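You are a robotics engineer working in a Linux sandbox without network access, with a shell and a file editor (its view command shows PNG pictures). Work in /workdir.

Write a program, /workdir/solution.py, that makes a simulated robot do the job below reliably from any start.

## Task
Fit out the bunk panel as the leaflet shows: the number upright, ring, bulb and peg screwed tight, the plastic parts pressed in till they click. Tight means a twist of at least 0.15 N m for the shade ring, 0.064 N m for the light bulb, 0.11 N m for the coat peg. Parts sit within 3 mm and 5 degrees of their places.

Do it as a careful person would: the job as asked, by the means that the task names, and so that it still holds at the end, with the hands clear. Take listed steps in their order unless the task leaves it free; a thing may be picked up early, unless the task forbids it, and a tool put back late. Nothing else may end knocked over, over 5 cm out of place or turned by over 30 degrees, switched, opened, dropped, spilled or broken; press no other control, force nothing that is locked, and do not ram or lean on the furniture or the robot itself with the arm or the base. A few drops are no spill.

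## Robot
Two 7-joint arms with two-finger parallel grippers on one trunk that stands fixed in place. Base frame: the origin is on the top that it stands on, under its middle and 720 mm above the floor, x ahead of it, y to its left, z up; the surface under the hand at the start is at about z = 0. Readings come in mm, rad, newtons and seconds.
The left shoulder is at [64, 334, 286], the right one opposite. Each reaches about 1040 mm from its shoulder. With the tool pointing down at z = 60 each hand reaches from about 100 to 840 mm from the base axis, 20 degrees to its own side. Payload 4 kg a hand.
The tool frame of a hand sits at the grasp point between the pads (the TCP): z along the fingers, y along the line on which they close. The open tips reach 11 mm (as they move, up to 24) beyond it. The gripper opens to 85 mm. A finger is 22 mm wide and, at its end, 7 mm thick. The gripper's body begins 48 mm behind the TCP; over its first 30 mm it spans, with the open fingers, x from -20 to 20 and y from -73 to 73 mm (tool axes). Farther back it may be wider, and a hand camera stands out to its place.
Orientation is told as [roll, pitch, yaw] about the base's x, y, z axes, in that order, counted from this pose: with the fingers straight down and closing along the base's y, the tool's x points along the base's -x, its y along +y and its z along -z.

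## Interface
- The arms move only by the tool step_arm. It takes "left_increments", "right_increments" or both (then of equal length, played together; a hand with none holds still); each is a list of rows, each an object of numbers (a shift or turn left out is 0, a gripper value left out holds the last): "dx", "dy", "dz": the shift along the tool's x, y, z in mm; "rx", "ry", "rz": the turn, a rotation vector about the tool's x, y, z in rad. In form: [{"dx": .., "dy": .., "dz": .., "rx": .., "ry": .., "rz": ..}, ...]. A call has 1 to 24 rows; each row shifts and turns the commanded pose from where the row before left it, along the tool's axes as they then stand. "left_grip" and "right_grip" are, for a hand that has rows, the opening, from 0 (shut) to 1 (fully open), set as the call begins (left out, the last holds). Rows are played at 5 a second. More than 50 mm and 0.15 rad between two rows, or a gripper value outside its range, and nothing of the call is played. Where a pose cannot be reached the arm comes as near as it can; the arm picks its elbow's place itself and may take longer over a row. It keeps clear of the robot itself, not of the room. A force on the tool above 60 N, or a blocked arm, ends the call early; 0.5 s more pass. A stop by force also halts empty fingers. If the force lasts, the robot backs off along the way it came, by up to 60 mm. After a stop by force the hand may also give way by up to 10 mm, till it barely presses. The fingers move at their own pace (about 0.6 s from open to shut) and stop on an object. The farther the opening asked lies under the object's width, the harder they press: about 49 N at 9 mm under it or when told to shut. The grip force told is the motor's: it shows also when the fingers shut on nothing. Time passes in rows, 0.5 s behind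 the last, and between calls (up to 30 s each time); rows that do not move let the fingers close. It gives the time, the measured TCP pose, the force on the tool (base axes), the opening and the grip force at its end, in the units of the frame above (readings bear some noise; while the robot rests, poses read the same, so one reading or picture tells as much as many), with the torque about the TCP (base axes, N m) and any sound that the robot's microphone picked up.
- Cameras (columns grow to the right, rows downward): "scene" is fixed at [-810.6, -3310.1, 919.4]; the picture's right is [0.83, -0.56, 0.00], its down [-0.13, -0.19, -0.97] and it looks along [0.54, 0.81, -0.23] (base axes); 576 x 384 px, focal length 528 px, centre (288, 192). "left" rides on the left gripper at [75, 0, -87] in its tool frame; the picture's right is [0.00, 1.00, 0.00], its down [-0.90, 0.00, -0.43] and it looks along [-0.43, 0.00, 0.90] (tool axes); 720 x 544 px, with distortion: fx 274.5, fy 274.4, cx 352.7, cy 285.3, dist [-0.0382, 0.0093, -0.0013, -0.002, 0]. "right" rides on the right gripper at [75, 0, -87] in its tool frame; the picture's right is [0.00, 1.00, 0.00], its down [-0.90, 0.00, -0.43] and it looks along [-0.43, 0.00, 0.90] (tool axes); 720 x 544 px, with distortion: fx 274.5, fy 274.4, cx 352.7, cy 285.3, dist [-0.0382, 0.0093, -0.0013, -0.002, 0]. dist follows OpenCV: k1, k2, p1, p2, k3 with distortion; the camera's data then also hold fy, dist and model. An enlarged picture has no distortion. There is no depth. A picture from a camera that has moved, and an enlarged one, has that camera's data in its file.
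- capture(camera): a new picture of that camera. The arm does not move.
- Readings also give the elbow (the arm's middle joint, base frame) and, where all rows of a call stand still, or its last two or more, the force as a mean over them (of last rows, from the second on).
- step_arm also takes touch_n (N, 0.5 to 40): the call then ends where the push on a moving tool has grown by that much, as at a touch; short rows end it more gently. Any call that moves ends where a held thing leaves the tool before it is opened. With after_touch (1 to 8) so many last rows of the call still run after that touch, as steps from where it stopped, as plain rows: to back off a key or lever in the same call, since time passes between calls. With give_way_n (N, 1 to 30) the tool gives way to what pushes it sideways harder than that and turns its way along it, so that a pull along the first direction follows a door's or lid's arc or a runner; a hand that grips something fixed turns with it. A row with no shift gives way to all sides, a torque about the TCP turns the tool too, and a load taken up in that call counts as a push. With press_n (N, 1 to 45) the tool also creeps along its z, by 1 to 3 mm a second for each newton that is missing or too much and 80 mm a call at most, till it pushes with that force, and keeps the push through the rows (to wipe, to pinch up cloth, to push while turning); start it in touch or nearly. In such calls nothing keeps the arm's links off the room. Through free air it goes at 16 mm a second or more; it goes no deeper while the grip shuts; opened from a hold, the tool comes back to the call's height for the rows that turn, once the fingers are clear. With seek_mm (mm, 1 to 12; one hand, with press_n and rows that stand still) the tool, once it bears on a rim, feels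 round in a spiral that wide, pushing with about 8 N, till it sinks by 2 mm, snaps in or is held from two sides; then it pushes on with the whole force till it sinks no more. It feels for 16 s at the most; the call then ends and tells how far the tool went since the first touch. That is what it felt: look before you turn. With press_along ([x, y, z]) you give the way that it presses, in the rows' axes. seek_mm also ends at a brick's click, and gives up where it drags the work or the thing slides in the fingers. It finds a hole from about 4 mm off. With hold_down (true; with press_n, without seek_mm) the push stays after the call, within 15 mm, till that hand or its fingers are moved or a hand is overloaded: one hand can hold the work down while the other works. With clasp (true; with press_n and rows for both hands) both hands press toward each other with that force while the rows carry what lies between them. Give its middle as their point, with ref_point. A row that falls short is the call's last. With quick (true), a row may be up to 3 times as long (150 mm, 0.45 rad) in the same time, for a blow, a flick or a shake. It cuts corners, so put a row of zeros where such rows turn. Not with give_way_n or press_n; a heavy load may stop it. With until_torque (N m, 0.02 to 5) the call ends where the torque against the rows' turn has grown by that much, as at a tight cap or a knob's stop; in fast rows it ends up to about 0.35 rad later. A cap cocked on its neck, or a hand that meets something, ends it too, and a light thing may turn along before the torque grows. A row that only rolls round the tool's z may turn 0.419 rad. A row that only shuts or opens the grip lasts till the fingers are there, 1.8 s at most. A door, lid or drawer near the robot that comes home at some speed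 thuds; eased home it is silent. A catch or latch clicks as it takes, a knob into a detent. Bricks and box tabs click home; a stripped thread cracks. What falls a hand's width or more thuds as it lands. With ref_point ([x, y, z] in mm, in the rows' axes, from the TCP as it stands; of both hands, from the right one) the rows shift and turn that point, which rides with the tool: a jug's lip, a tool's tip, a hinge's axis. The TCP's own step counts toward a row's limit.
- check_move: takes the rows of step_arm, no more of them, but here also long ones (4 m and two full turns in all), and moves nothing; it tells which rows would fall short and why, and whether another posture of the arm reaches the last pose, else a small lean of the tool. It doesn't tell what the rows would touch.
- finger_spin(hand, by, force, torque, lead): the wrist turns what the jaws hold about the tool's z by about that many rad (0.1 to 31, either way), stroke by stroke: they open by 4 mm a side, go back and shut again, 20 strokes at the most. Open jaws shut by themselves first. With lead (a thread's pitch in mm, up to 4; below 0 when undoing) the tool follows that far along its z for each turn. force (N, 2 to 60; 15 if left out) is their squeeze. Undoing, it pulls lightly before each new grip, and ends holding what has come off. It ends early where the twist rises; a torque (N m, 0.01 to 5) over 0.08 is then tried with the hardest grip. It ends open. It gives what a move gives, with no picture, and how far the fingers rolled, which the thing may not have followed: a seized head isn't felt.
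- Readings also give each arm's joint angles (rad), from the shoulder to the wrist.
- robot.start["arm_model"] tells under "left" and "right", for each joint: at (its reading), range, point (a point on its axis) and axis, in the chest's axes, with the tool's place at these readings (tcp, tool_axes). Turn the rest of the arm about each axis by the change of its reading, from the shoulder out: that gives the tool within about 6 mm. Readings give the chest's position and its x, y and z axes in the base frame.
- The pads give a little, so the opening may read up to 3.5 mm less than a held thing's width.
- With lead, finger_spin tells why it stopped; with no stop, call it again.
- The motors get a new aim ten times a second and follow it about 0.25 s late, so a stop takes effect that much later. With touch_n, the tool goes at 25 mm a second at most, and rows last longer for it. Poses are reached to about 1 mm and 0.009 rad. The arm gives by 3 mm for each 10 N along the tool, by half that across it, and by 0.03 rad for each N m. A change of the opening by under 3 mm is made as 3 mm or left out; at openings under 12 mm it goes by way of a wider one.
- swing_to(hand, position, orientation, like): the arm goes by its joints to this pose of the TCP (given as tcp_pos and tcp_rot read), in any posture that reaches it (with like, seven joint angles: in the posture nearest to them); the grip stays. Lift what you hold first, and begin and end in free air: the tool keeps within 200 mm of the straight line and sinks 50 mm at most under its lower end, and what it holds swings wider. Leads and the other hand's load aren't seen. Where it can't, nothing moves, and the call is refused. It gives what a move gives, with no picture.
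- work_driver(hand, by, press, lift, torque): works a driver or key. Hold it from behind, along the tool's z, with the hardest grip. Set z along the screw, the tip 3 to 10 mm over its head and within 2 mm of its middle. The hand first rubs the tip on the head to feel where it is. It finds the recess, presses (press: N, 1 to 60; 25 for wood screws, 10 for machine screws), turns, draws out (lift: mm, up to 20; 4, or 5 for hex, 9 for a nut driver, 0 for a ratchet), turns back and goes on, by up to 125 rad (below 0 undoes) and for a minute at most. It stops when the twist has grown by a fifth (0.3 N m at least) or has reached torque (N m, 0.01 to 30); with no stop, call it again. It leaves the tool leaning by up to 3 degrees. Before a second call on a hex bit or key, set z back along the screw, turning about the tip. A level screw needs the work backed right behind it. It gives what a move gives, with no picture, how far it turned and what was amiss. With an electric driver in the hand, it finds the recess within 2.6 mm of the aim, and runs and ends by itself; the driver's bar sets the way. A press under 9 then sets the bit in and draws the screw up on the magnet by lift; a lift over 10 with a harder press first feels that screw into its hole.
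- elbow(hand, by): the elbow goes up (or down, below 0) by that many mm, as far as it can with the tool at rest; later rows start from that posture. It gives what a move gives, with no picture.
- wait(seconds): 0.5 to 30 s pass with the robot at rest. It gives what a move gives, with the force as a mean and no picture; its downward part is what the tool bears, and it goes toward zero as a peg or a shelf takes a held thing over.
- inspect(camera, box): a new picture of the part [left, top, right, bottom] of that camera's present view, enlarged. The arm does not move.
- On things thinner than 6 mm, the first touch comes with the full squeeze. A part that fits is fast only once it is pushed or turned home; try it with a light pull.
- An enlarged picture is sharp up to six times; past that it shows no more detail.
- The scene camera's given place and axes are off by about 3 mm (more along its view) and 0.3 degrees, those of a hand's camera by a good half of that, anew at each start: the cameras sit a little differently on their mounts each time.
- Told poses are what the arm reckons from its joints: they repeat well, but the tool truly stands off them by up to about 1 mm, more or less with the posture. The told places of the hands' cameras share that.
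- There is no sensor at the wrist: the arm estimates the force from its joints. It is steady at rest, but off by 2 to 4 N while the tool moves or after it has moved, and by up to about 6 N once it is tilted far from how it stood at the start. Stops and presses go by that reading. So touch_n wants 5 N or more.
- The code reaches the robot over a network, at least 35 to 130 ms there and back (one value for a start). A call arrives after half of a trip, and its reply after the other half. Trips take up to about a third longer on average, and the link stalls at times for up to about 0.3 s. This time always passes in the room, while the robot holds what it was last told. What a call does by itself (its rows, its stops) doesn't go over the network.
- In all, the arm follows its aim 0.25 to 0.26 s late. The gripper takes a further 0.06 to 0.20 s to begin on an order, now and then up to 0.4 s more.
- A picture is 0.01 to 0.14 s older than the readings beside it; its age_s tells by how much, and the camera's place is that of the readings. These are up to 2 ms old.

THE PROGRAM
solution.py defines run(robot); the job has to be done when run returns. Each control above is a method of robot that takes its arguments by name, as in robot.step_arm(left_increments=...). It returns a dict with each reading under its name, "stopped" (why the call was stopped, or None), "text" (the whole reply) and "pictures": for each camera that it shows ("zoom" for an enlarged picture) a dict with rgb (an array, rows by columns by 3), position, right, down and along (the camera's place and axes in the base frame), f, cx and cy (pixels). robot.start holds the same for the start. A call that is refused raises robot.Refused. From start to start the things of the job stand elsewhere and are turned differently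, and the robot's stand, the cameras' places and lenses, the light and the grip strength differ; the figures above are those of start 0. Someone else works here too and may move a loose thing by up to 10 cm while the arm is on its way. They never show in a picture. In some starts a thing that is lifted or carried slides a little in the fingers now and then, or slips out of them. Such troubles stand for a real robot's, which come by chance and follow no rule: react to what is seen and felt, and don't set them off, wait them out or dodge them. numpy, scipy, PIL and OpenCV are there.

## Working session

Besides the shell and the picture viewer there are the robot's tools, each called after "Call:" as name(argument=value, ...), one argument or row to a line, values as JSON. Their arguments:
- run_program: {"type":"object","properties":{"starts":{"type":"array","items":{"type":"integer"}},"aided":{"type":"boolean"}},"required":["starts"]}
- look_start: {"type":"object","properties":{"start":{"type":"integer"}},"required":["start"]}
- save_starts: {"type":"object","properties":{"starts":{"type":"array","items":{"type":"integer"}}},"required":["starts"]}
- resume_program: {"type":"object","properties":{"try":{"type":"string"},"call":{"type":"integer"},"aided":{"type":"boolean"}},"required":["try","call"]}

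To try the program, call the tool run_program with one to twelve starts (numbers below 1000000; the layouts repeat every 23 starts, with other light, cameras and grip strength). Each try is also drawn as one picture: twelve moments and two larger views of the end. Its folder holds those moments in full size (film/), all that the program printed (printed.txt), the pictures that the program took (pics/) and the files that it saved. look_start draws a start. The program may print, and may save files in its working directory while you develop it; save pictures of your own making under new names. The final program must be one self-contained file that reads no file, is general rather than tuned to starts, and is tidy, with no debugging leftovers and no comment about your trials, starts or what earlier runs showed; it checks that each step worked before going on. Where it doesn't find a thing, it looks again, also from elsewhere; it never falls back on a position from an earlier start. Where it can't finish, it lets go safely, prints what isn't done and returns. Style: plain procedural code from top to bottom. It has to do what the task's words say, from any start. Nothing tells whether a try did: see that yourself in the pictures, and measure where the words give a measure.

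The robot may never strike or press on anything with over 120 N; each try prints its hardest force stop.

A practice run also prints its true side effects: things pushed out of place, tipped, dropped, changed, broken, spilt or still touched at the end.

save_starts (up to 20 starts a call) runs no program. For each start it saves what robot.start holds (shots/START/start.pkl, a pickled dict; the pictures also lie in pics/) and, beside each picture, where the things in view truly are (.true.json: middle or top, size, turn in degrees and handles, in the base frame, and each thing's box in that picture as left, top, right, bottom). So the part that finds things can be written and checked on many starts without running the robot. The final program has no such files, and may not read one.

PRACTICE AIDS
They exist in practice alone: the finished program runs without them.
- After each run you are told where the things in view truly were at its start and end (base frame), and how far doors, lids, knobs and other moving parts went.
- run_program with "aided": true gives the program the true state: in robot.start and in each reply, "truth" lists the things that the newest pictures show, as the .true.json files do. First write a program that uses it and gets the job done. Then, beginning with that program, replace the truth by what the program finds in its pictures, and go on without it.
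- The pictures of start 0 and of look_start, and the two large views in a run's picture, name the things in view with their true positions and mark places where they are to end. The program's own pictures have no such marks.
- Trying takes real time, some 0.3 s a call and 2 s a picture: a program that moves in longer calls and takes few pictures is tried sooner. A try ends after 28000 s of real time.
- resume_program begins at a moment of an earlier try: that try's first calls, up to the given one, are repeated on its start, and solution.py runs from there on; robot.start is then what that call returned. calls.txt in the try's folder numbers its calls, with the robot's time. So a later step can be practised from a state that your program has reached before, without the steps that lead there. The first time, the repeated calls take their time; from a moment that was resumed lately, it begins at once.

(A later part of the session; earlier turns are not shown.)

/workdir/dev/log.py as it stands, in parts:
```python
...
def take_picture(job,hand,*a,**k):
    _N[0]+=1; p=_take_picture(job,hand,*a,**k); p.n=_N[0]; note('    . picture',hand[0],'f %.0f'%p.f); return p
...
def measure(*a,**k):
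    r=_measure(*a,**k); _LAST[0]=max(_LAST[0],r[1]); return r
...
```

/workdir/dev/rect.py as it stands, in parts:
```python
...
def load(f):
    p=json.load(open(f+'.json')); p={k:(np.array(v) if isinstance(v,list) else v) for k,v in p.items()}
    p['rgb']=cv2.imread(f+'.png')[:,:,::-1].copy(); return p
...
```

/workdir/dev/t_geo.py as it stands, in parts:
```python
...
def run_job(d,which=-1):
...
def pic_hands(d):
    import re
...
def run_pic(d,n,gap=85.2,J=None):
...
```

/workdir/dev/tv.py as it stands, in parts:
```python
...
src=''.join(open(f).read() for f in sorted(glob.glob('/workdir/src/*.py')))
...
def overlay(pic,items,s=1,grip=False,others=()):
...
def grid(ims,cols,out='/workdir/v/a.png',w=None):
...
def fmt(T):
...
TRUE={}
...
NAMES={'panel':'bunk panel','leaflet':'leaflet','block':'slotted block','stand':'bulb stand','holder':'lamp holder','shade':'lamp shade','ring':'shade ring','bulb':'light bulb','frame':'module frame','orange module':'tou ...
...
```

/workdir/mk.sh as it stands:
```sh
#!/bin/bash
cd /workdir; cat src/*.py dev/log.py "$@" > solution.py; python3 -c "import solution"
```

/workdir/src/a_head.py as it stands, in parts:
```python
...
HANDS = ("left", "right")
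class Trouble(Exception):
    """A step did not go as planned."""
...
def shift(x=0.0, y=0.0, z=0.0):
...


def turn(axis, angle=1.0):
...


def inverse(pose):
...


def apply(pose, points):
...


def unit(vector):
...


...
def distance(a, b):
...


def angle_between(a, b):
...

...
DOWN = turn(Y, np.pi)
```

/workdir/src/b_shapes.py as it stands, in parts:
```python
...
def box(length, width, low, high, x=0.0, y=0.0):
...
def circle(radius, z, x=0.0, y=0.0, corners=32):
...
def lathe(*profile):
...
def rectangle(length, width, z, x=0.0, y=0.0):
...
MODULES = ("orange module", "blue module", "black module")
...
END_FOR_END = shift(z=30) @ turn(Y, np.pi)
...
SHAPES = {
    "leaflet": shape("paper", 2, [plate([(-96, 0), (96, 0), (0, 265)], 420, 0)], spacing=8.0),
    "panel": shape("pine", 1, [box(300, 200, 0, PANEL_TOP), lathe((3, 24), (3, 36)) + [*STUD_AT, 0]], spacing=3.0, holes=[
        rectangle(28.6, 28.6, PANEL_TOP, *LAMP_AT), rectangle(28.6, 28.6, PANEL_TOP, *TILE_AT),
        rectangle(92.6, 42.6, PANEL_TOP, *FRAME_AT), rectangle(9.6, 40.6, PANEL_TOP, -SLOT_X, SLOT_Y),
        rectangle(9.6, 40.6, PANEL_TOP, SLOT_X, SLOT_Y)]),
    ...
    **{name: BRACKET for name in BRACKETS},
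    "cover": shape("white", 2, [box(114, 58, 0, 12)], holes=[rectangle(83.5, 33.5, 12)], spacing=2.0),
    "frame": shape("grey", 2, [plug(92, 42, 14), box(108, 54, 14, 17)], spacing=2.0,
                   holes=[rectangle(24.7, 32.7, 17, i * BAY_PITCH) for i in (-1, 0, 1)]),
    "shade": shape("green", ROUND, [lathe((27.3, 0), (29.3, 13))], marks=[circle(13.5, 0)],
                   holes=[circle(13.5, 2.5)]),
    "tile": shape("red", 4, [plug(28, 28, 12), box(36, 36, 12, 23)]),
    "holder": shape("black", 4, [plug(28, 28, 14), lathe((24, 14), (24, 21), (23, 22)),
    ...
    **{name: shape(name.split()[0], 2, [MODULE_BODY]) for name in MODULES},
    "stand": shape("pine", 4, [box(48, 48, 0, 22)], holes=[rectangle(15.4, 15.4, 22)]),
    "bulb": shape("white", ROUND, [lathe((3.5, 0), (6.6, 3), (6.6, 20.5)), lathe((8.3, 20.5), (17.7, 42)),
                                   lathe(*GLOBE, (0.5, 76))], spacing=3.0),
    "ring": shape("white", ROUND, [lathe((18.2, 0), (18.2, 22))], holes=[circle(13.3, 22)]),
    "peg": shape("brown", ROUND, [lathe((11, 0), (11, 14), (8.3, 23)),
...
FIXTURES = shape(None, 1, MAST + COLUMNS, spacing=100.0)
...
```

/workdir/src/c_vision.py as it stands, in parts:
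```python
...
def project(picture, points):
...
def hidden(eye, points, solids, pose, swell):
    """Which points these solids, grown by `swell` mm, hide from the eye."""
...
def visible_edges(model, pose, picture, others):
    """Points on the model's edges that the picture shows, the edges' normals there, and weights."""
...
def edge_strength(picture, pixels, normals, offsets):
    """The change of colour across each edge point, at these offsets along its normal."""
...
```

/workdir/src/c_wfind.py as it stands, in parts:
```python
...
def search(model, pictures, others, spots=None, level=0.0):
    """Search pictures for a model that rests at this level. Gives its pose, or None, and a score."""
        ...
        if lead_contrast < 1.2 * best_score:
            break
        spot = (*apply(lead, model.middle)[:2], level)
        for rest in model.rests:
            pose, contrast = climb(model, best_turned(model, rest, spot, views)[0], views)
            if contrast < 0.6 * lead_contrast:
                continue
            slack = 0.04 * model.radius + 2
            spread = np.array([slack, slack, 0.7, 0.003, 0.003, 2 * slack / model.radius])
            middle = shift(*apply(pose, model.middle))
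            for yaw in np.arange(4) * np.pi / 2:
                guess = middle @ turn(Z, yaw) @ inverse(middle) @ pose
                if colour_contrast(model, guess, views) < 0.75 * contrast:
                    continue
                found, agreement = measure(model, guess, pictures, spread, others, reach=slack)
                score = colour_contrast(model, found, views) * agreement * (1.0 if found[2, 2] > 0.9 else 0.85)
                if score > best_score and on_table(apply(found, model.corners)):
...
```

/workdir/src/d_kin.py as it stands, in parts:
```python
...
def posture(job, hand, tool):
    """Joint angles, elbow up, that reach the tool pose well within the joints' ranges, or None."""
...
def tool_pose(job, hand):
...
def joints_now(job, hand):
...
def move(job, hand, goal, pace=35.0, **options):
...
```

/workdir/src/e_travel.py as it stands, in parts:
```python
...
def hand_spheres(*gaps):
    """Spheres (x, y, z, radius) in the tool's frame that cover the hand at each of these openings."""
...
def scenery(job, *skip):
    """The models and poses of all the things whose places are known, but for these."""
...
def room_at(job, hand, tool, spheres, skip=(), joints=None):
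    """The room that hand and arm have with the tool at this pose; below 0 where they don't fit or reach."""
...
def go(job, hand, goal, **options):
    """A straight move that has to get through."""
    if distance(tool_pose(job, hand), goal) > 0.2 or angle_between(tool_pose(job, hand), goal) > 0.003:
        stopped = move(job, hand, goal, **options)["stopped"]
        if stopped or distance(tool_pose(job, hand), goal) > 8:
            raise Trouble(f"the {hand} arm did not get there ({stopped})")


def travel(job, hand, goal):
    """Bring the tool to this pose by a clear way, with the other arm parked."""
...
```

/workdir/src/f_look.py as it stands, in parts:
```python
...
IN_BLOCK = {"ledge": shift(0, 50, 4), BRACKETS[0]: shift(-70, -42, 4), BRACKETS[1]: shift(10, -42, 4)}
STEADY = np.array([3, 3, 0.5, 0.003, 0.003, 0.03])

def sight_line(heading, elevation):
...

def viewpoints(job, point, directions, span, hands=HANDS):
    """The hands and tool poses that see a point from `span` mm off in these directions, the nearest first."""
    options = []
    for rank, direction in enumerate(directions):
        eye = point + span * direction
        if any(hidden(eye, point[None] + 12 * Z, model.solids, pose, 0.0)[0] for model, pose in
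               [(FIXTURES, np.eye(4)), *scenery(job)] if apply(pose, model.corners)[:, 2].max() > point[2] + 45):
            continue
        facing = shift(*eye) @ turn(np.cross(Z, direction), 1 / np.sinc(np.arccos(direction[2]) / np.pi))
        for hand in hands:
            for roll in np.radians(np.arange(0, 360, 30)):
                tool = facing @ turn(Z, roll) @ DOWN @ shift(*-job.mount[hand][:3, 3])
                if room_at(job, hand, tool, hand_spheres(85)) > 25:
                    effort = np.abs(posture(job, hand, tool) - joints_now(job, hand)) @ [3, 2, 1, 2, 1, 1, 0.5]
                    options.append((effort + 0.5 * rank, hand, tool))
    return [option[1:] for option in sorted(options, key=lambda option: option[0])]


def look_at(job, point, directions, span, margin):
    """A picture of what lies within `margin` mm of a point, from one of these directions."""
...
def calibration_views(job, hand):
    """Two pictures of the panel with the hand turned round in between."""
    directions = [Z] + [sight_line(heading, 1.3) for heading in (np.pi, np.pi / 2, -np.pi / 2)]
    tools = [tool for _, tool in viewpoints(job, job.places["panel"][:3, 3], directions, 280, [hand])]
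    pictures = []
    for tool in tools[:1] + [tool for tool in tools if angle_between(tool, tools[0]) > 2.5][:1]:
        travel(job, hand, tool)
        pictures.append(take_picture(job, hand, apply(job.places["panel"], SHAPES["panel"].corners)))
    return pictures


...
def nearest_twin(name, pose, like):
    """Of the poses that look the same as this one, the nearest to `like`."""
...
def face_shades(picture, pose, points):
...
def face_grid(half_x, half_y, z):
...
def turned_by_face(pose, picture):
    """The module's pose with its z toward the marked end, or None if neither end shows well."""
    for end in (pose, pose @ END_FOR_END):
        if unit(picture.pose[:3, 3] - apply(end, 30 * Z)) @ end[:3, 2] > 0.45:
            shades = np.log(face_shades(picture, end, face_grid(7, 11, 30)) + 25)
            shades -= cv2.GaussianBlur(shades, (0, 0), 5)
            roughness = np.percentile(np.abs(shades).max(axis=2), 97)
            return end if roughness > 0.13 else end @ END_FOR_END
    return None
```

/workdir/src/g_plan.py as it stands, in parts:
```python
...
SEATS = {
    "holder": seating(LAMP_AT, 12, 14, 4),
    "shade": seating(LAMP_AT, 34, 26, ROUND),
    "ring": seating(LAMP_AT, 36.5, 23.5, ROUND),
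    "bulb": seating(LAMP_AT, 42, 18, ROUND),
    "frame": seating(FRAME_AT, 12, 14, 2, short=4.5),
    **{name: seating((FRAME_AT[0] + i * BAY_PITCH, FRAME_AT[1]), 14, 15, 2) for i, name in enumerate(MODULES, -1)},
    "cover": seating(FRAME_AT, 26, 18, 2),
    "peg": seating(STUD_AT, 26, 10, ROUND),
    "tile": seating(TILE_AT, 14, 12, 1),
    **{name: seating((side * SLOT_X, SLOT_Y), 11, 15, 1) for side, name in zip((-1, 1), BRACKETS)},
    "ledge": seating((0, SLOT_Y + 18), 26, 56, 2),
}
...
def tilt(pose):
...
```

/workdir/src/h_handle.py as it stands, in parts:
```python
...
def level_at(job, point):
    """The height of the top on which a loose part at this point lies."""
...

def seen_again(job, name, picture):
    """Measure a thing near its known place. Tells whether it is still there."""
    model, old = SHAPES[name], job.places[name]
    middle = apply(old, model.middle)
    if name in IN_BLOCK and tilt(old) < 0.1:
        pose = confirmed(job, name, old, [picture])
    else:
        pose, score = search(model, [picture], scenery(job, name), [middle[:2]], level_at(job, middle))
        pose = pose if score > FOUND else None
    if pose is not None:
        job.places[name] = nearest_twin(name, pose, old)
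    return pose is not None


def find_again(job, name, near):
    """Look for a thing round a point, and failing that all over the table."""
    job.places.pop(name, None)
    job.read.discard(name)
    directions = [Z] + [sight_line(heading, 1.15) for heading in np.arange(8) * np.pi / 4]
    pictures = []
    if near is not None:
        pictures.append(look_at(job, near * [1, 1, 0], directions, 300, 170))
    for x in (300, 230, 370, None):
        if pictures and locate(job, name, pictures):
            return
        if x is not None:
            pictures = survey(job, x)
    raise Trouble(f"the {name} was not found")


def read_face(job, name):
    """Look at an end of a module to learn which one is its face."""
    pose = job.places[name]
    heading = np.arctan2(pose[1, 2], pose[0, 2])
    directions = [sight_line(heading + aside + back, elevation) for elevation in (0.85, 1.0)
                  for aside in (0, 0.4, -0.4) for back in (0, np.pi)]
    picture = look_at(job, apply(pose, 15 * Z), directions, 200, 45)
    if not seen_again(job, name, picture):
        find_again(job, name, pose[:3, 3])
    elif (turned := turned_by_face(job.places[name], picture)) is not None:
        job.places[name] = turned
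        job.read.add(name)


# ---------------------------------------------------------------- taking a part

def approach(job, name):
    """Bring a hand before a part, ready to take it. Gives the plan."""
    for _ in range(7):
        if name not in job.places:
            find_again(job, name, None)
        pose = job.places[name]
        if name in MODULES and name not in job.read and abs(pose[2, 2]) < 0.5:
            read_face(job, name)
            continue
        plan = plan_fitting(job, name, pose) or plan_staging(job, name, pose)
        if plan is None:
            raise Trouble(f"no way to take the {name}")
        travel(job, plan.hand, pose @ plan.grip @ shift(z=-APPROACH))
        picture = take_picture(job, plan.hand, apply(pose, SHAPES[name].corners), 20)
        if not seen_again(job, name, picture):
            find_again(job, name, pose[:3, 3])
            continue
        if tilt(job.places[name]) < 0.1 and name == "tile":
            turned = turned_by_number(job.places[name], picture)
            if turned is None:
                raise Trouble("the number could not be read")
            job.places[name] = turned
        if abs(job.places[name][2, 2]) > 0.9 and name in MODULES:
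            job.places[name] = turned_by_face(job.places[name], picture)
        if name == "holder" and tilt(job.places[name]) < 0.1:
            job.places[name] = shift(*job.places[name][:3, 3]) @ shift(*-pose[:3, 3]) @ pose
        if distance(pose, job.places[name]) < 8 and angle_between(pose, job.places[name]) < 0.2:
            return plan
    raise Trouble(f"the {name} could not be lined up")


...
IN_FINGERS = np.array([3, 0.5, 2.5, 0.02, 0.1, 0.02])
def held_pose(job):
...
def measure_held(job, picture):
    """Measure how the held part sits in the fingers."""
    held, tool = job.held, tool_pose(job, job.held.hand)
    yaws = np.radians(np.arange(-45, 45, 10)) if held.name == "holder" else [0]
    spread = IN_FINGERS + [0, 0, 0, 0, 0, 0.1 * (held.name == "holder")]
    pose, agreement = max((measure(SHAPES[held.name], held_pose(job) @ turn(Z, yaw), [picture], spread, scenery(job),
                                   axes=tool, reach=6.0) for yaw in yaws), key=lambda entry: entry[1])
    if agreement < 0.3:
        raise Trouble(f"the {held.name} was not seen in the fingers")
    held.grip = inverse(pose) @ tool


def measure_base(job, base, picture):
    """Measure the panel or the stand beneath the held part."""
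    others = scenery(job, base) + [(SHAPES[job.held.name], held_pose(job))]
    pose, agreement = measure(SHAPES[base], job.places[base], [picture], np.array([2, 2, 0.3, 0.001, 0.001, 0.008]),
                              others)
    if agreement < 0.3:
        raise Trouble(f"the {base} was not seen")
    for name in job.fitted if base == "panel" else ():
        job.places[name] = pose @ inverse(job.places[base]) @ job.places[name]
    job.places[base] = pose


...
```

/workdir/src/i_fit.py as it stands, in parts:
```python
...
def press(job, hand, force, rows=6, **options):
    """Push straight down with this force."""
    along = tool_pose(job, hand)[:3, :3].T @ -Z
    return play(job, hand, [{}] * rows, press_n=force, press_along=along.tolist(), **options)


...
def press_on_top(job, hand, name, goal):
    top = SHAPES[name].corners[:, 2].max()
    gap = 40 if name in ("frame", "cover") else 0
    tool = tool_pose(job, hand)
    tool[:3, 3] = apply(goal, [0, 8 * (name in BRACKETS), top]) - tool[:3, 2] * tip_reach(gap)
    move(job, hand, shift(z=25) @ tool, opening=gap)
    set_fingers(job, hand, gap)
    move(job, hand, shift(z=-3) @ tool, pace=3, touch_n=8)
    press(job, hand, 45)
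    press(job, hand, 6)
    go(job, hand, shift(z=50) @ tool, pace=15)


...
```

View /workdir/v/a.png

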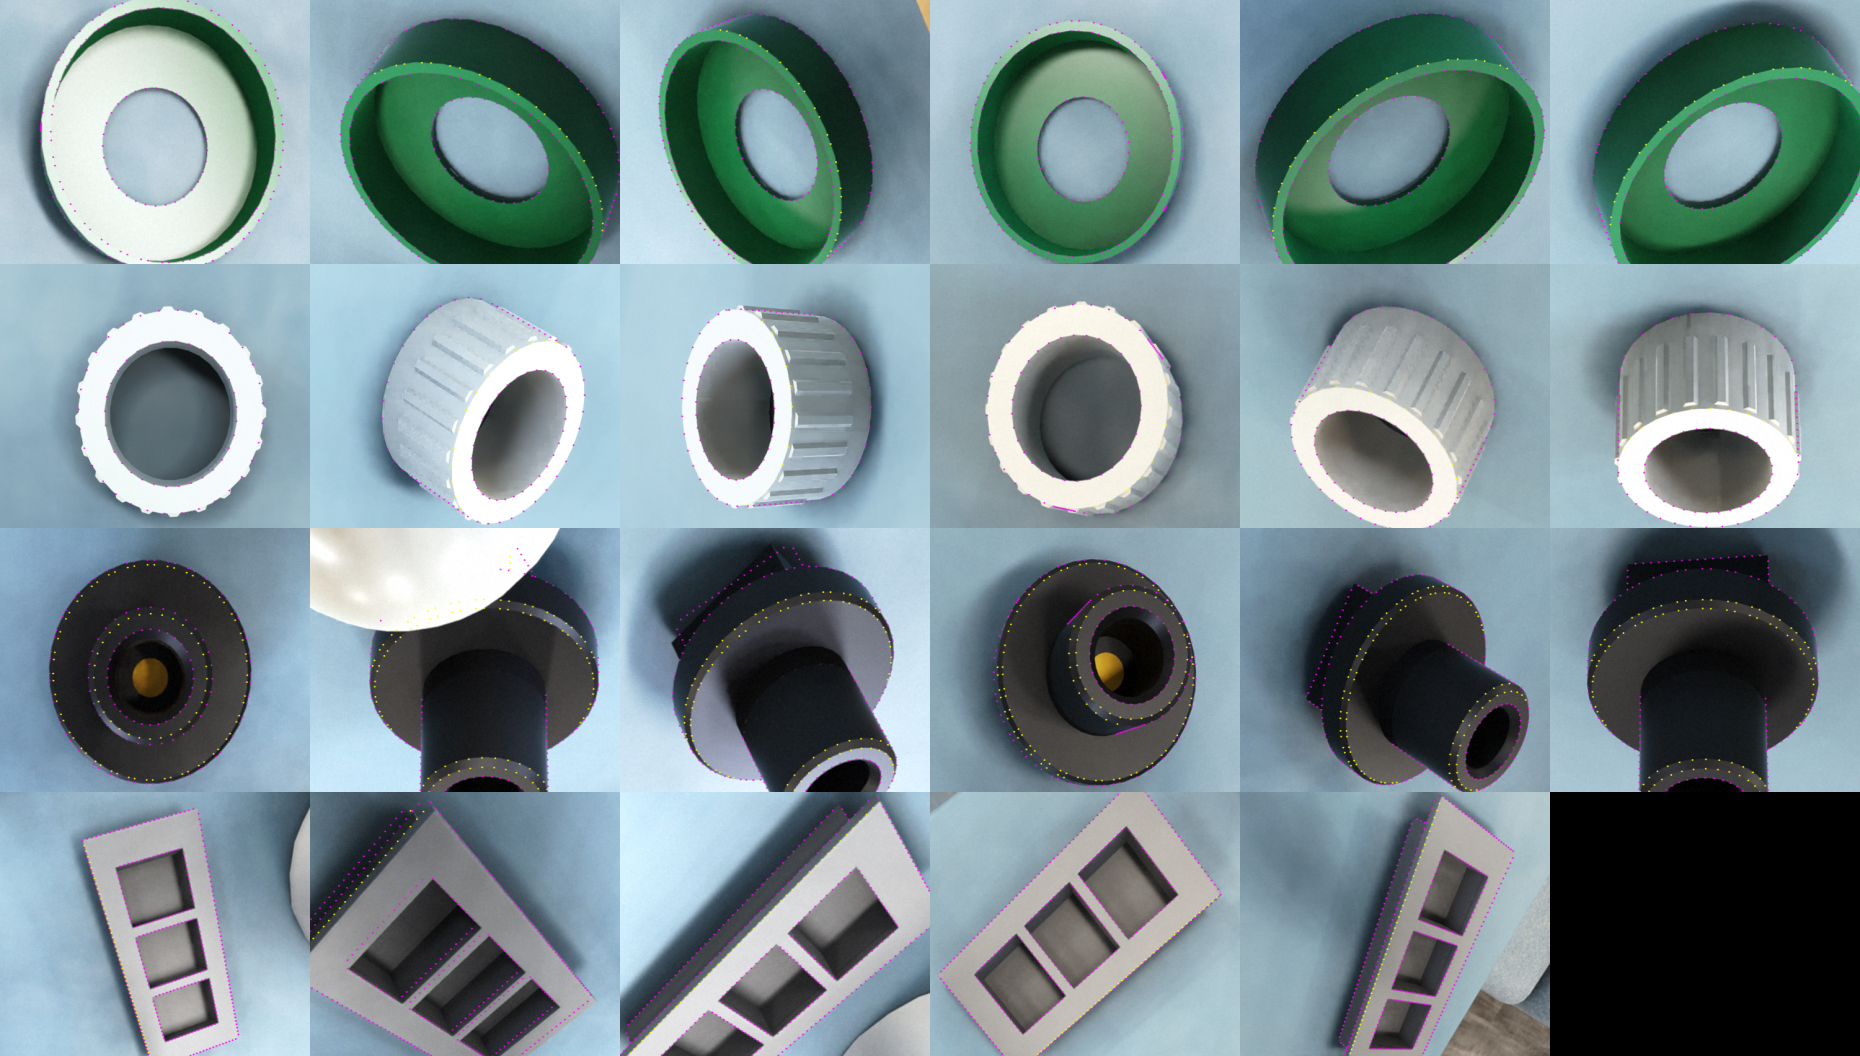

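```bash
cd /workdir; cat > dev/t_cal.py <<'EOF'
__name__='x'; exec(open('/workdir/dev/t_geo.py').read())
ims=[]
for d,s in(('runs/012_start13',13),('runs/012_start7',7)):
    J=run_job(d); H=pic_hands(d); print(TRUE[s]['bunk panel']['centre'],fmt(J['places']['panel']))
    for n in list(H)[:10]:
        p=run_pic(d,n,J=J); o=[(SHAPES[a],J['places'][a]) for a in ('leaflet','block')]
        T,a=measure(SHAPES['panel'],J['places']['panel'],[p],np.array([4,4,3,.01,.01,.01]),o,reach=7)
        T2,a2=measure(SHAPES['panel'],T,[p],np.array([4,4,3,.01,.01,.01]),o,reach=3)
        print(n,p.hand[0],len(visible_edges(SHAPES['panel'],T,p,o)[0]),'%.2f %.2f'%(a,a2),fmt(inverse(J['places']['panel'])@T),fmt(inverse(J['places']['panel'])@T2),fmt(p.tool@DOWN))
        if s==13 and p.hand=='right': ims.append(overlay(p,[(SHAPES['panel'],J['places']['panel'])],others=o))
grid(ims[-2:],2)
EOF
OMP_NUM_THREADS=1 python3 dev/t_cal.py
```

```text
[317.0, -202.0, 18.0] (315.7 -202.3 0.0 | 0.0 0.0 -90.7)
9 l 647 0.88 0.88 (-1.0 1.3 0.3 | -0.2 0.1 0.1) (-1.1 1.3 0.3 | -0.2 0.1 0.1) (300.1 46.0 329.7 | -0.1 0.1 -90.0)
12 l 337 0.79 0.80 (-2.1 1.5 -0.1 | 0.1 0.3 0.2) (-2.1 1.6 -0.5 | 0.2 0.6 0.2) (299.5 305.5 329.6 | -0.1 0.1 -90.0)
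15 l 0 0.00 0.00 (0.0 0.0 0.0 | 0.0 0.0 -0.0) (0.0 0.0 0.0 | 0.0 0.0 -0.0) (300.0 566.1 329.5 | -0.1 0.1 -90.0)
18 r 374 0.91 0.91 (0.5 0.1 1.1 | 0.3 -0.3 -0.1) (0.6 0.1 1.1 | 0.4 -0.3 -0.1) (300.9 -44.8 330.0 | 0.0 -0.1 89.9)
21 r 582 0.82 0.82 (-0.9 -0.4 -1.0 | 0.2 -0.2 -0.0) (-0.9 -0.4 -1.0 | 0.2 -0.3 -0.0) (300.3 -304.3 329.6 | -0.2 0.2 90.0)
24 r 568 0.84 0.84 (0.1 -0.1 1.1 | -0.1 0.2 0.0) (0.1 -0.1 1.2 | -0.1 0.2 0.0) (300.4 -564.2 329.9 | -0.1 -0.0 90.0)
28 l 450 0.95 0.95 (-0.8 1.3 0.2 | 0.0 0.0 0.1) (-0.8 1.3 0.2 | 0.0 0.0 0.1) (278.0 -135.7 190.4 | 0.2 0.1 120.4)
31 l 457 0.92 0.92 (-0.8 1.3 0.1 | -0.1 0.1 0.2) (-0.8 1.3 0.1 | -0.1 0.1 0.2) (314.5 -222.6 203.2 | -0.2 -15.2 -90.0)
38 r 456 0.89 0.90 (-0.0 -0.1 -0.5 | -0.2 -0.0 0.0) (-0.0 -0.1 -0.5 | -0.2 -0.0 0.0) (316.1 -276.6 191.2 | 0.1 0.3 -89.8)
40 r 462 0.95 0.95 (-0.0 0.0 -0.6 | -0.1 -0.1 0.0) (-0.0 0.0 -0.6 | -0.1 -0.1 0.0) (355.6 -136.4 191.1 | -0.0 -0.0 59.9)
[301.0, 207.0, 18.0] (301.8 206.3 0.0 | 0.0 0.0 -92.1)
9 l 386 0.87 0.87 (-1.4 -1.1 0.4 | -0.4 -0.0 0.1) (-1.4 -1.1 0.5 | -0.5 -0.0 0.1) (300.2 46.3 330.5 | 0.4 0.1 -89.7)
12 l 582 0.83 0.83 (-0.1 -0.8 -0.4 | -0.1 0.1 0.2) (-0.0 -0.8 -0.4 | -0.1 0.2 0.2) (300.3 305.2 330.0 | -0.2 0.2 -90.2)
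15 l 648 0.83 0.83 (-1.0 -1.1 0.7 | -0.1 -0.0 0.1) (-1.0 -1.1 0.7 | -0.1 -0.1 0.1) (300.4 564.6 330.1 | 0.2 -0.1 -89.9)
18 r 648 0.87 0.87 (0.8 0.1 0.8 | -0.1 0.1 0.0) (0.8 0.1 0.7 | -0.1 0.1 0.0) (300.0 -45.9 330.0 | 0.3 -0.2 90.0)
21 r 429 0.87 0.87 (0.1 -0.2 0.7 | -0.1 0.1 0.0) (0.1 -0.2 0.7 | -0.2 0.2 0.0) (300.1 -305.6 330.2 | 0.2 -0.0 90.1)
24 r 0 0.00 0.00 (0.0 0.0 0.0 | 0.0 0.0 0.0) (0.0 0.0 0.0 | 0.0 0.0 0.0) (300.0 -565.6 330.8 | 0.1 -0.0 90.1)
27 l 448 0.91 0.91 (-0.9 -1.0 -0.3 | -0.0 -0.1 0.2) (-0.9 -1.0 -0.3 | 0.0 -0.1 0.2) (301.0 280.9 194.4 | 0.1 -0.0 90.1)
30 l 471 0.92 0.92 (-0.7 -0.8 -0.3 | -0.2 0.0 0.2) (-0.7 -0.8 -0.3 | -0.2 0.0 0.2) (338.0 195.5 204.6 | -7.8 -13.5 -59.2)
35 r 458 0.96 0.96 (0.0 -0.0 0.3 | -0.0 -0.1 0.0) (0.0 -0.0 0.3 | -0.0 -0.1 0.0) (264.7 142.8 192.2 | 0.1 0.1 -119.9)
38 r 442 0.92 0.92 (0.0 -0.0 0.4 | -0.0 -0.1 0.0) (0.0 -0.0 0.4 | -0.0 -0.1 0.0) (301.2 227.3 204.9 | -0.1 -15.4 90.0)
```

View /workdir/v/b.png

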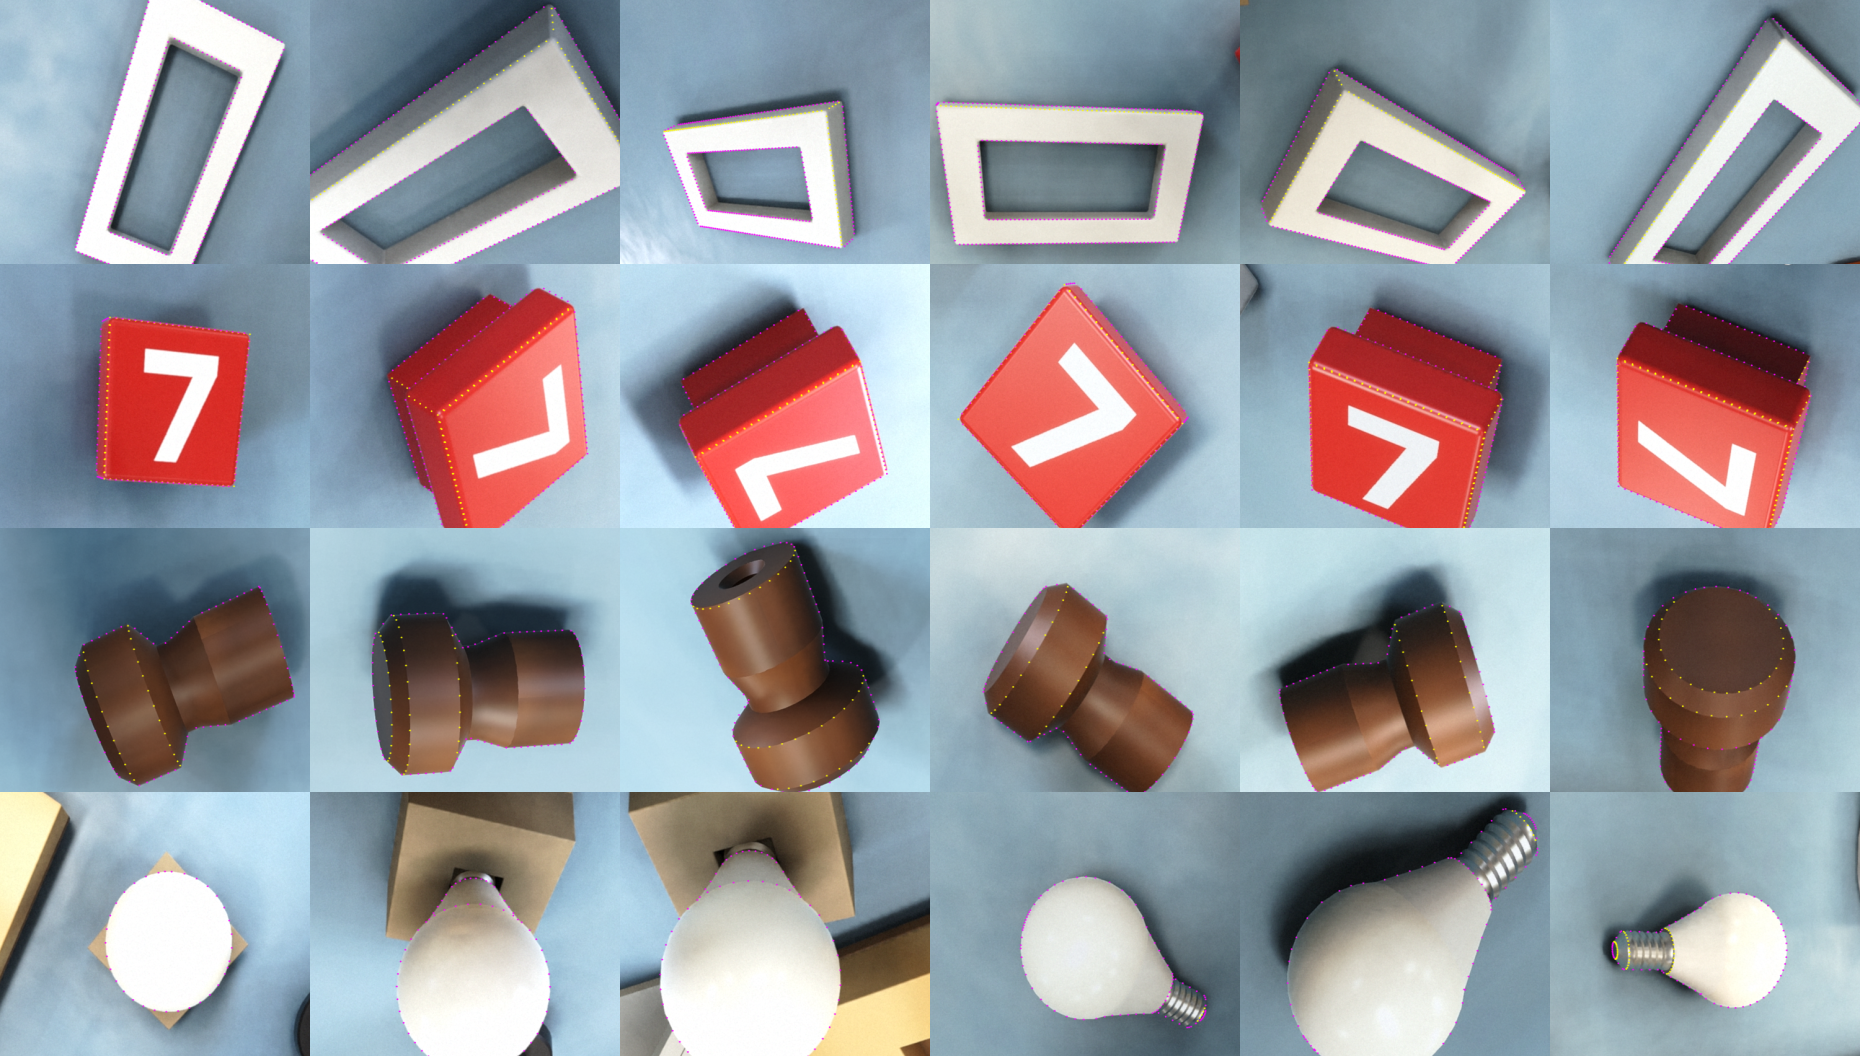

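```bash
cd /workdir; python3 - <<'EOF'
import re
def sub(f,*pairs):
    s=open(f).read()
    for a,b in pairs:
        assert a in s,(f,a)
        s=s.replace(a,b)
    open(f,'w').write(s)
sub('src/b_shapes.py',
('[box(114, 58, 0, 12)], holes=[rectangle(83.5, 33.5, 12)], spacing=2.0)','[np.vstack([box(114, 58, 0, 11), box(112, 56, 0, 12)])], spacing=2.0,\n                   holes=[rectangle(83.6, 33.6, 12)])'),
('rectangle(24.7, 32.7, 17','rectangle(24.6, 32.6, 17'),
('''[lathe((27.3, 0), (29.3, 13))], marks=[circle(13.5, 0)],
                   holes=[circle(13.5, 2.5)])''','''[lathe((28.3, 0), (29.4, 13))], marks=[circle(13.4, 0), circle(27.3, 13)],
                   holes=[circle(13.4, 2)])'''),
('box(36, 36, 12, 23)','box(35.5, 35.5, 12.3, 22.7)'),
('lathe((3.5, 0), (6.6, 3), (6.6, 20.5)), lathe((8.3, 20.5), (17.7, 42))','lathe((3, 0), (6.7, 3.3), (6.7, 20.8)), lathe((8.3, 20.8), (18.3, 42))'),
('lathe((18.2, 0), (18.2, 22))','lathe((18.6, 0), (18.6, 22))'),
('rectangle(15.4, 15.4, 22)','rectangle(15.3, 15.3, 22)'))
sub('src/g_plan.py',
('LAMP_AT, 12, 14','LAMP_AT, 10, 14'),('LAMP_AT, 34, 26','LAMP_AT, 32, 26'),('LAMP_AT, 36.5, 23.5','LAMP_AT, 34, 24'),('LAMP_AT, 42, 18','LAMP_AT, 40, 18'),
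('FRAME_AT, 12, 14','FRAME_AT, 10, 14'),('FRAME_AT[1]), 14, 15','FRAME_AT[1]), 12, 15'),('FRAME_AT, 26, 18','FRAME_AT, 24, 18'),('STUD_AT, 26, 10','STUD_AT, 24, 12'),
('TILE_AT, 14, 12','TILE_AT, 12, 12'),('SLOT_Y), 11, 15','SLOT_Y), 9, 15'),('18), 26, 56','18), 24, 56'))
sub('src/c_wfind.py',('spread = np.array([slack, slack, 0.7,','spread = np.array([slack, slack, 1.0,'))
sub('src/f_look.py',('STEADY = np.array([3, 3, 0.5,','STEADY = np.array([3, 3, 1.0,'))
sub('src/e_travel.py',('''    if distance(tool_pose(job, hand), goal) > 0.2 or angle_between(tool_pose(job, hand), goal) > 0.003:
        stopped = move(job, hand, goal, **options)["stopped"]
        if stopped or distance(tool_pose(job, hand), goal) > 8:
            raise Trouble(f"the {hand} arm did not get there ({stopped})")
''','''    for slack in (0.2, 2.0):
        if distance(tool_pose(job, hand), goal) > slack or angle_between(tool_pose(job, hand), goal) > slack / 70:
            stopped = move(job, hand, goal, **options)["stopped"]
            if stopped:
                raise Trouble(f"the {hand} arm was stopped ({stopped})")
    if distance(tool_pose(job, hand), goal) > 8:
        raise Trouble(f"the {hand} arm did not get there")
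'''))
s=open('src/h_handle.py').read()
a=s.index('def seen_again'); b=s.index('def find_again')
s=s[:a]+'''def settled(job, name, pose):
    """The pose let down on the top that the part rests on."""
    model = SHAPES[name]
    if tilt(pose) < 0.2 and (name == "bulb" or name in IN_BLOCK):
        return shift(z=4 - pose[2, 3]) @ pose
    return shift(z=level_at(job, apply(pose, model.middle)) - apply(pose, model.corners)[:, 2].min()) @ pose


def seen_again(job, name, picture):
    """Measure a thing near its known place. Tells whether it is still there."""
    model, old, others = SHAPES[name], job.places[name], scenery(job, name)
    middle, guesses = apply(old, model.middle), [old]
    if name not in IN_BLOCK or tilt(old) > 0.2:
        guesses.append(search(model, [picture], others, [middle[:2]], level_at(job, middle))[0])
    pose, agreement = max((measure(model, settled(job, name, guess), [picture], STEADY, others, reach=5.0)
                           for guess in guesses if guess is not None), key=lambda entry: entry[1])
    if agreement > 0.5:
        job.places[name] = nearest_twin(name, pose, old)
    return agreement > 0.5


'''+s[b:]
a=s.index('def read_face'); b=s.index('# ---------------------------------------------------------------- taking')
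s=s[:a]+'''def look_from_aside(job, name):
    """Learn from a low view which end of a module is its face, or how the holder's plug is turned."""
    pose = job.places[name]
    headings = np.arctan2(pose[1, 2], pose[0, 2]) + np.array([0, 0.4, -0.4] if name in MODULES else [0, 0.8, 1.6, 2.4])
    directions = [sight_line(heading + back, elevation) for elevation in (0.75, 0.87, 1.0)
                  for heading in headings for back in (0, np.pi)]
    picture = look_at(job, apply(pose, SHAPES[name].middle), directions, 200, 45)
    if not seen_again(job, name, picture):
        return find_again(job, name, pose[:3, 3])
    turned = (turned_by_face if name in MODULES else turned_by_plug)(job.places[name], picture)
    if turned is not None:
        job.places[name] = turned
        job.read.add(name)


'''+s[b:]
s=s.replace('''        if name in MODULES and name not in job.read and abs(pose[2, 2]) < 0.5:
            read_face(job, name)
''','''        unread = abs(pose[2, 2]) < 0.5 if name in MODULES else name == "holder" and tilt(pose) < 0.1
        if unread and name not in job.read:
            look_from_aside(job, name)
''')
s=s.replace('''        if name == "holder" and tilt(job.places[name]) < 0.1:
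            job.places[name] = shift(*job.places[name][:3, 3]) @ shift(*-pose[:3, 3]) @ pose
''','''        if name == "holder" and max(tilt(pose), tilt(job.places[name])) < 0.1:
            job.places[name][:3, :3] = pose[:3, :3]
''')
s=s.replace('''    yaws = np.radians(np.arange(-45, 45, 10)) if held.name == "holder" else [0]
    spread = IN_FINGERS + [0, 0, 0, 0, 0, 0.1 * (held.name == "holder")]
    pose, agreement = max((measure(SHAPES[held.name], held_pose(job) @ turn(Z, yaw), [picture], spread, scenery(job),
                                   axes=tool, reach=6.0) for yaw in yaws), key=lambda entry: entry[1])
''','''    pose, agreement = max((measure(SHAPES[held.name], held_pose(job), [picture], IN_FINGERS * share, scenery(job),
                                   axes=tool, reach=7.0 * share) for share in (0.4, 1.0)), key=lambda entry: entry[1])
''')
s=s.replace("np.array([2, 2, 0.3, 0.001, 0.001, 0.008])","np.array([2, 2, 0.8, 0.002, 0.002, 0.008])")
open('src/h_handle.py','w').write(s)
s=open('src/f_look.py').read()
s+='''

def turned_by_plug(pose, picture):
    """The upright holder's pose turned as its square plug is, or None if the plug doesn't show well."""
    model = SHAPES["holder"]
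    grid = face_grid(22, 22, 0.5)
    grid = grid[np.linalg.norm(grid[..., :2], axis=2) < 21.5]
    grid = grid[~hidden(picture.pose[:3, 3], apply(pose, grid), model.solids[1:], pose, 0.7)]
    shades = np.log(face_shades(picture, pose, grid[None])[0].sum(axis=1) + 30)
    poses = [pose @ turn(Z, yaw) for yaw in np.radians(np.arange(-45, 45))]
    likeness = [np.corrcoef(shades, ~hidden(picture.pose[:3, 3], apply(pose, grid), model.solids[:1], p, 0.0))[0, 1]
                for p in poses]
    return poses[np.argmax(likeness)] if max(likeness) > 0.6 else None
'''
open('src/f_look.py','w').write(s)
sub('src/i_fit.py',('press_n=force, press_along=along.tolist(), **options)','press_n=force, press_along=along.tolist(), give_way_n=3, **options)'),
('''    press(job, hand, 45)
    press(job, hand, 6)
    go(''','''    press(job, hand, 45, 10)
    press(job, hand, 3, 8)
    go('''),('''        press(job, hand, 45)
        press(job, hand, 6)
''','''        press(job, hand, 15)
        press(job, hand, 45, 10)
        press(job, hand, 3, 8)
'''))
EOF
cat > dev/t_plug.py <<'EOF'
__name__='x'; exec(open('/workdir/dev/t_geo.py').read())
for d,s in(('runs/012_start13',13),('runs/012_start7',7)):
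    J=run_job(d); L=pickle.load(open(d+'/looks.pkl','rb')); job=SimpleNamespace(**J)
    for n in L['holder'][1:]:
        p=run_pic(d,n,J=J); ok=seen_again(job,'holder',p); T=turned_by_plug(job.places['holder'],p); print(ok,T is not None and fmt(T),TRUE[s]['lamp holder']['yaw']%90)
    for k in MODULES:
      for n in L[k]:
        p=run_pic(d,n,J=J); ok=seen_again(job,k,p); pose=job.places[k]; o=''
        for end in (pose, pose @ END_FOR_END):
            fc=unit(p.pose[:3, 3] - apply(end, 30 * Z)) @ end[:3, 2]
            if fc>.3:
                sh=np.log(face_shades(p, end, face_grid(7, 11, 30)) + 25); sh-=cv2.GaussianBlur(sh,(0,0),5); o+='facing %.2f rough %.3f yaw %.0f'%(fc,np.percentile(np.abs(sh).max(axis=2),97),np.degrees(np.arctan2(end[1,2],end[0,2])))
        print(k,ok,o,TRUE[s].get(NAMES[k],{}).get('yaw'))
EOF
OMP_NUM_THREADS=1 python3 dev/t_plug.py
```

```text
True False 44.0
True False 44.0
orange module True  5.0
orange module True facing 0.71 rough 1.103 yaw 130 5.0
orange module True  5.0
blue module True  None
blue module True facing 0.49 rough 0.046 yaw 76 None
blue module True facing 0.49 rough 0.987 yaw -104 None
black module True  156.0
black module True facing 0.53 rough 1.146 yaw -39 156.0
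black module True facing 0.43 rough 0.926 yaw -39 156.0
True (426.7 -284.7 1.3 | 0.0 -0.0 -26.1) 64.0
True (426.3 -284.7 0.8 | -0.1 0.0 -25.9) 64.0
orange module True  -93.0
orange module True  -93.0
orange module True facing 0.62 rough 1.146 yaw -95 -93.0
blue module True  None
blue module True  None
black module True  -120.0
black module True  -120.0
black module True facing 0.69 rough 1.175 yaw -70 -120.0
```

```bash
cd /workdir; sed -i 's/roughness > 0.13/roughness > 0.4/' src/f_look.py; cat > dev/t_plug.py <<'EOF'
__name__='x'; exec(open('/workdir/dev/t_geo.py').read())
ims=[]
for d,s in(('runs/012_start13',13),('runs/012_start7',7)):
    J=run_job(d); L=pickle.load(open(d+'/looks.pkl','rb')); job=SimpleNamespace(**J)
    for n in L['holder'][1:]:
        picture=p=run_pic(d,n,J=J); ok=seen_again(job,'holder',p); pose=job.places['holder']; model=SHAPES['holder']
        grid_ = face_grid(22, 22, 0.5)
        grid_ = grid_[np.linalg.norm(grid_[..., :2], axis=2) < 21.5]
        grid_ = grid_[~hidden(picture.pose[:3, 3], apply(pose, grid_), model.solids[1:], pose, 0.7)]
        shades = np.log(face_shades(picture, pose, grid_[None])[0].sum(axis=1) + 30)
        poses = [pose @ turn(Z, yaw) for yaw in np.radians(np.arange(-45, 45,5))]
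        print(fmt(pose),len(grid_),np.round([np.corrcoef(shades, ~hidden(picture.pose[:3, 3], apply(pose, grid_), model.solids[:1], p, 0.0))[0, 1] for p in poses],2))
        ag=[measure(model,q,[picture],np.array([.3,.3,.3,.001,.001,.04]),reach=1.5) for q in poses]; print(np.round([a for _,a in ag],2),fmt(max(ag,key=lambda e:e[1])[0]))
        im=overlay(picture,[]); im=(255*(im/255.)**.5).astype(np.uint8)
        for q in project(picture,apply(pose,grid_))[::7]: cv2.circle(im,tuple(q.astype(int).tolist()),1,(0,0,255))
        ims.append(im[40:340,160:560])
grid(ims,4)
EOF
OMP_NUM_THREADS=1 python3 dev/t_plug.py
```

```text
(406.4 -501.1 1.3 | -0.1 -0.1 38.4) 1320 [ 0.14  0.15  0.09 -0.02 -0.11 -0.16 -0.19 -0.21 -0.21 -0.2  -0.21 -0.21 -0.21 -0.21 -0.2  -0.15 -0.03  0.07]
[0.69 0.7  0.69 0.69 0.68 0.69 0.68 0.68 0.68 0.7  0.71 0.7  0.71 0.71 0.69 0.69 0.68 0.69] (406.4 -501.1 1.3 | -0.1 -0.1 53.8)
(406.0 -497.5 0.5 | 0.1 -0.1 43.3) 1340 [0.28 0.26 0.25 0.27 0.31 0.35 0.41 0.47 0.52 0.58 0.52 0.44 0.43 0.4  0.36 0.34 0.31 0.29]
[0.81 0.81 0.81 0.8  0.81 0.81 0.82 0.82 0.88 0.89 0.89 0.82 0.82 0.83 0.82 0.83 0.82 0.82] (406.0 -497.5 0.5 | 0.2 -0.1 44.2)
(426.7 -284.7 1.3 | 0.0 -0.0 -26.1) 1363 [0.43 0.42 0.41 0.4  0.37 0.37 0.41 0.45 0.52 0.62 0.55 0.49 0.45 0.44 0.47 0.46 0.45 0.44]
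[0.79 0.79 0.79 0.77 0.77 0.77 0.78 0.78 0.8  0.85 0.79 0.78 0.77 0.78 0.78 0.79 0.8  0.79] (426.7 -284.7 1.4 | 0.0 -0.0 -26.1)
(426.3 -284.7 0.8 | -0.1 0.0 -25.9) 1334 [0.28 0.3  0.3  0.32 0.31 0.35 0.43 0.54 0.68 0.82 0.72 0.59 0.47 0.38 0.34 0.31 0.3  0.29]
[0.79 0.77 0.78 0.76 0.77 0.76 0.78 0.78 0.85 0.86 0.78 0.77 0.77 0.77 0.76 0.77 0.79 0.78] (426.3 -284.7 0.8 | -0.1 0.0 -25.9)
```

View /workdir/v/a.png

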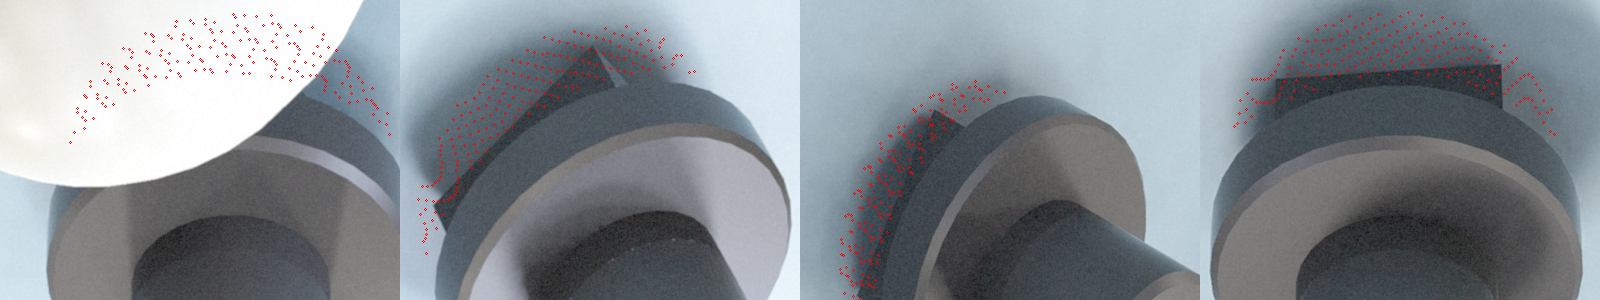

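```bash
cd /workdir; cat > dev/ed.py <<'EOF'
def sub(f,*pairs):
    f='/workdir/'+f; s=open(f).read()
    for a,b in pairs:
        assert a in s,(f,a)
        s=s.replace(a,b)
    open(f,'w').write(s)
def redef(f,name,new):
    """replace the top-level function `name` by new text"""
    import re
    f='/workdir/'+f; s=open(f).read(); a=s.index('def %s('%name)
    m=re.search(r'\n\n\n(?=\S)',s[a:]); b=a+m.start() if m else len(s.rstrip('\n'))
    s=s[:a]+new.strip('\n')+s[b:] if new.strip() else s[:a].rstrip('\n')+s[b:]
    open(f,'w').write(s)
EOF
python3 - <<'EOF'
exec(open('/workdir/dev/ed.py').read())
redef('src/f_look.py','turned_by_plug','''
def turned_by_plug(pose, picture):
    """The upright holder's pose turned as its square plug is, or None if the plug doesn't show well."""
    def sharpness(pose):
        points, normals, _ = visible_edges(SHAPES["holder"], pose, picture, ())
        low = points[:, 2] < 13
        pixels = project(picture, apply(pose, points[low]))
        strength = edge_strength(picture, pixels, normals[low], np.arange(-1.0, 2.0)).max(axis=1) if low.any() else 0
        return np.sum(strength / (strength + 15)) / (low.sum() + 3)

    poses = [pose @ turn(Z, yaw) for yaw in np.radians(np.arange(-45, 45))]
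    scores = np.convolve(np.tile([sharpness(p) for p in poses], 3), np.hanning(7) / 3, "same")[90:180]
    return poses[scores.argmax()] if scores.max() > np.median(scores) + 0.1 else None
''')
redef('src/f_look.py','viewpoints','''
def viewpoints(job, name, point, directions, span, hands=HANDS):
    """New hands and tool poses that see a thing at this point from `span` mm off, the best first."""
    options, around = [], point + circle(18, 0, corners=6)
    for rank, direction in enumerate(directions):
        eye = point + span * direction
        blocked = np.any([hidden(eye, around, model.solids, pose, 0.0)
                          for model, pose in [(FIXTURES, np.eye(4)), *scenery(job, name)]], axis=0).mean()
        facing = shift(*eye) @ turn(np.cross(Z, direction), 1 / np.sinc(np.arccos(direction[2]) / np.pi))
        for hand, roll in product(hands, np.radians(np.arange(0, 360, 30))):
            tool = facing @ turn(Z, roll) @ DOWN @ shift(*-job.mount[hand][:3, 3])
            if room_at(job, hand, tool, hand_spheres(85)) > 25:
                effort = np.abs(posture(job, hand, tool) - joints_now(job, hand)) @ [3, 2, 1, 2, 1, 1, 0.5]
                same = np.linalg.norm((tool_pose(job, hand) @ job.mount[hand])[:3, 3] - eye) < 50
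                options.append((effort + 0.3 * rank + 25 * blocked + 20 * same, hand, tool))
    return [option[1:] for option in sorted(options, key=lambda option: option[0])]
''')
redef('src/f_look.py','look_at','''
def look_at(job, name, point, directions, span, margin):
    """A picture of what lies within `margin` mm of a point, from one of these directions."""
    for hand, tool in viewpoints(job, name, point, directions, span)[:1]:
        travel(job, hand, tool)
        return take_picture(job, hand, point[None], margin)
    raise Trouble(f"no place to look at the {name} from")
''')
sub('src/f_look.py',('viewpoints(job, job.places["panel"][:3, 3], directions, 280, [hand])','viewpoints(job, "panel", job.places["panel"][:3, 3], directions, 280, [hand])'))
sub('src/h_handle.py',('look_at(job, near * [1, 1, 0], directions, 300, 170)','look_at(job, name, near * [1, 1, 0] + 30 * Z, directions, 270, 170)'),
('look_at(job, apply(pose, SHAPES[name].middle), directions, 200, 45)','look_at(job, name, apply(pose, (15 if name in MODULES else 8) * Z), directions, 200, 50)'))
EOF
cat > dev/t_plug.py <<'EOF'
__name__='x'; exec(open('/workdir/dev/t_geo.py').read().replace("import re","import re",1))
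exec(src[src.index('def turned_by_plug'):].split('\n\n\n')[0].replace('    return poses[','    print(scores.max(),np.median(scores))\n    return poses['))
for d,s in(('runs/012_start13',13),('runs/012_start7',7)):
    J=run_job(d); L=pickle.load(open(d+'/looks.pkl','rb')); job=SimpleNamespace(**J)
    for n in L['holder']:
        p=run_pic(d,n,J=J); ok=seen_again(job,'holder',p); T=turned_by_plug(job.places['holder'],p); print(ok,T is not None and fmt(T),TRUE[s]['lamp holder']['yaw']%90)
EOF
OMP_NUM_THREADS=1 python3 dev/t_plug.py; ./mk.sh
```

```text
0.0 0.0
True False 44.0
0.2515023945633209 0.15309487522468707
True False 44.0
0.5210815446201341 0.20797648747790948
True (406.0 -497.5 0.5 | 0.2 -0.1 44.4) 44.0
0.0 0.0
True False 64.0
0.4362094373930068 0.18970414118325016
True (426.7 -284.7 1.3 | 0.0 -0.0 -26.1) 64.0
0.47891910303206675 0.19318694638266942
True (426.3 -284.7 0.8 | -0.1 0.0 -25.9) 64.0
```

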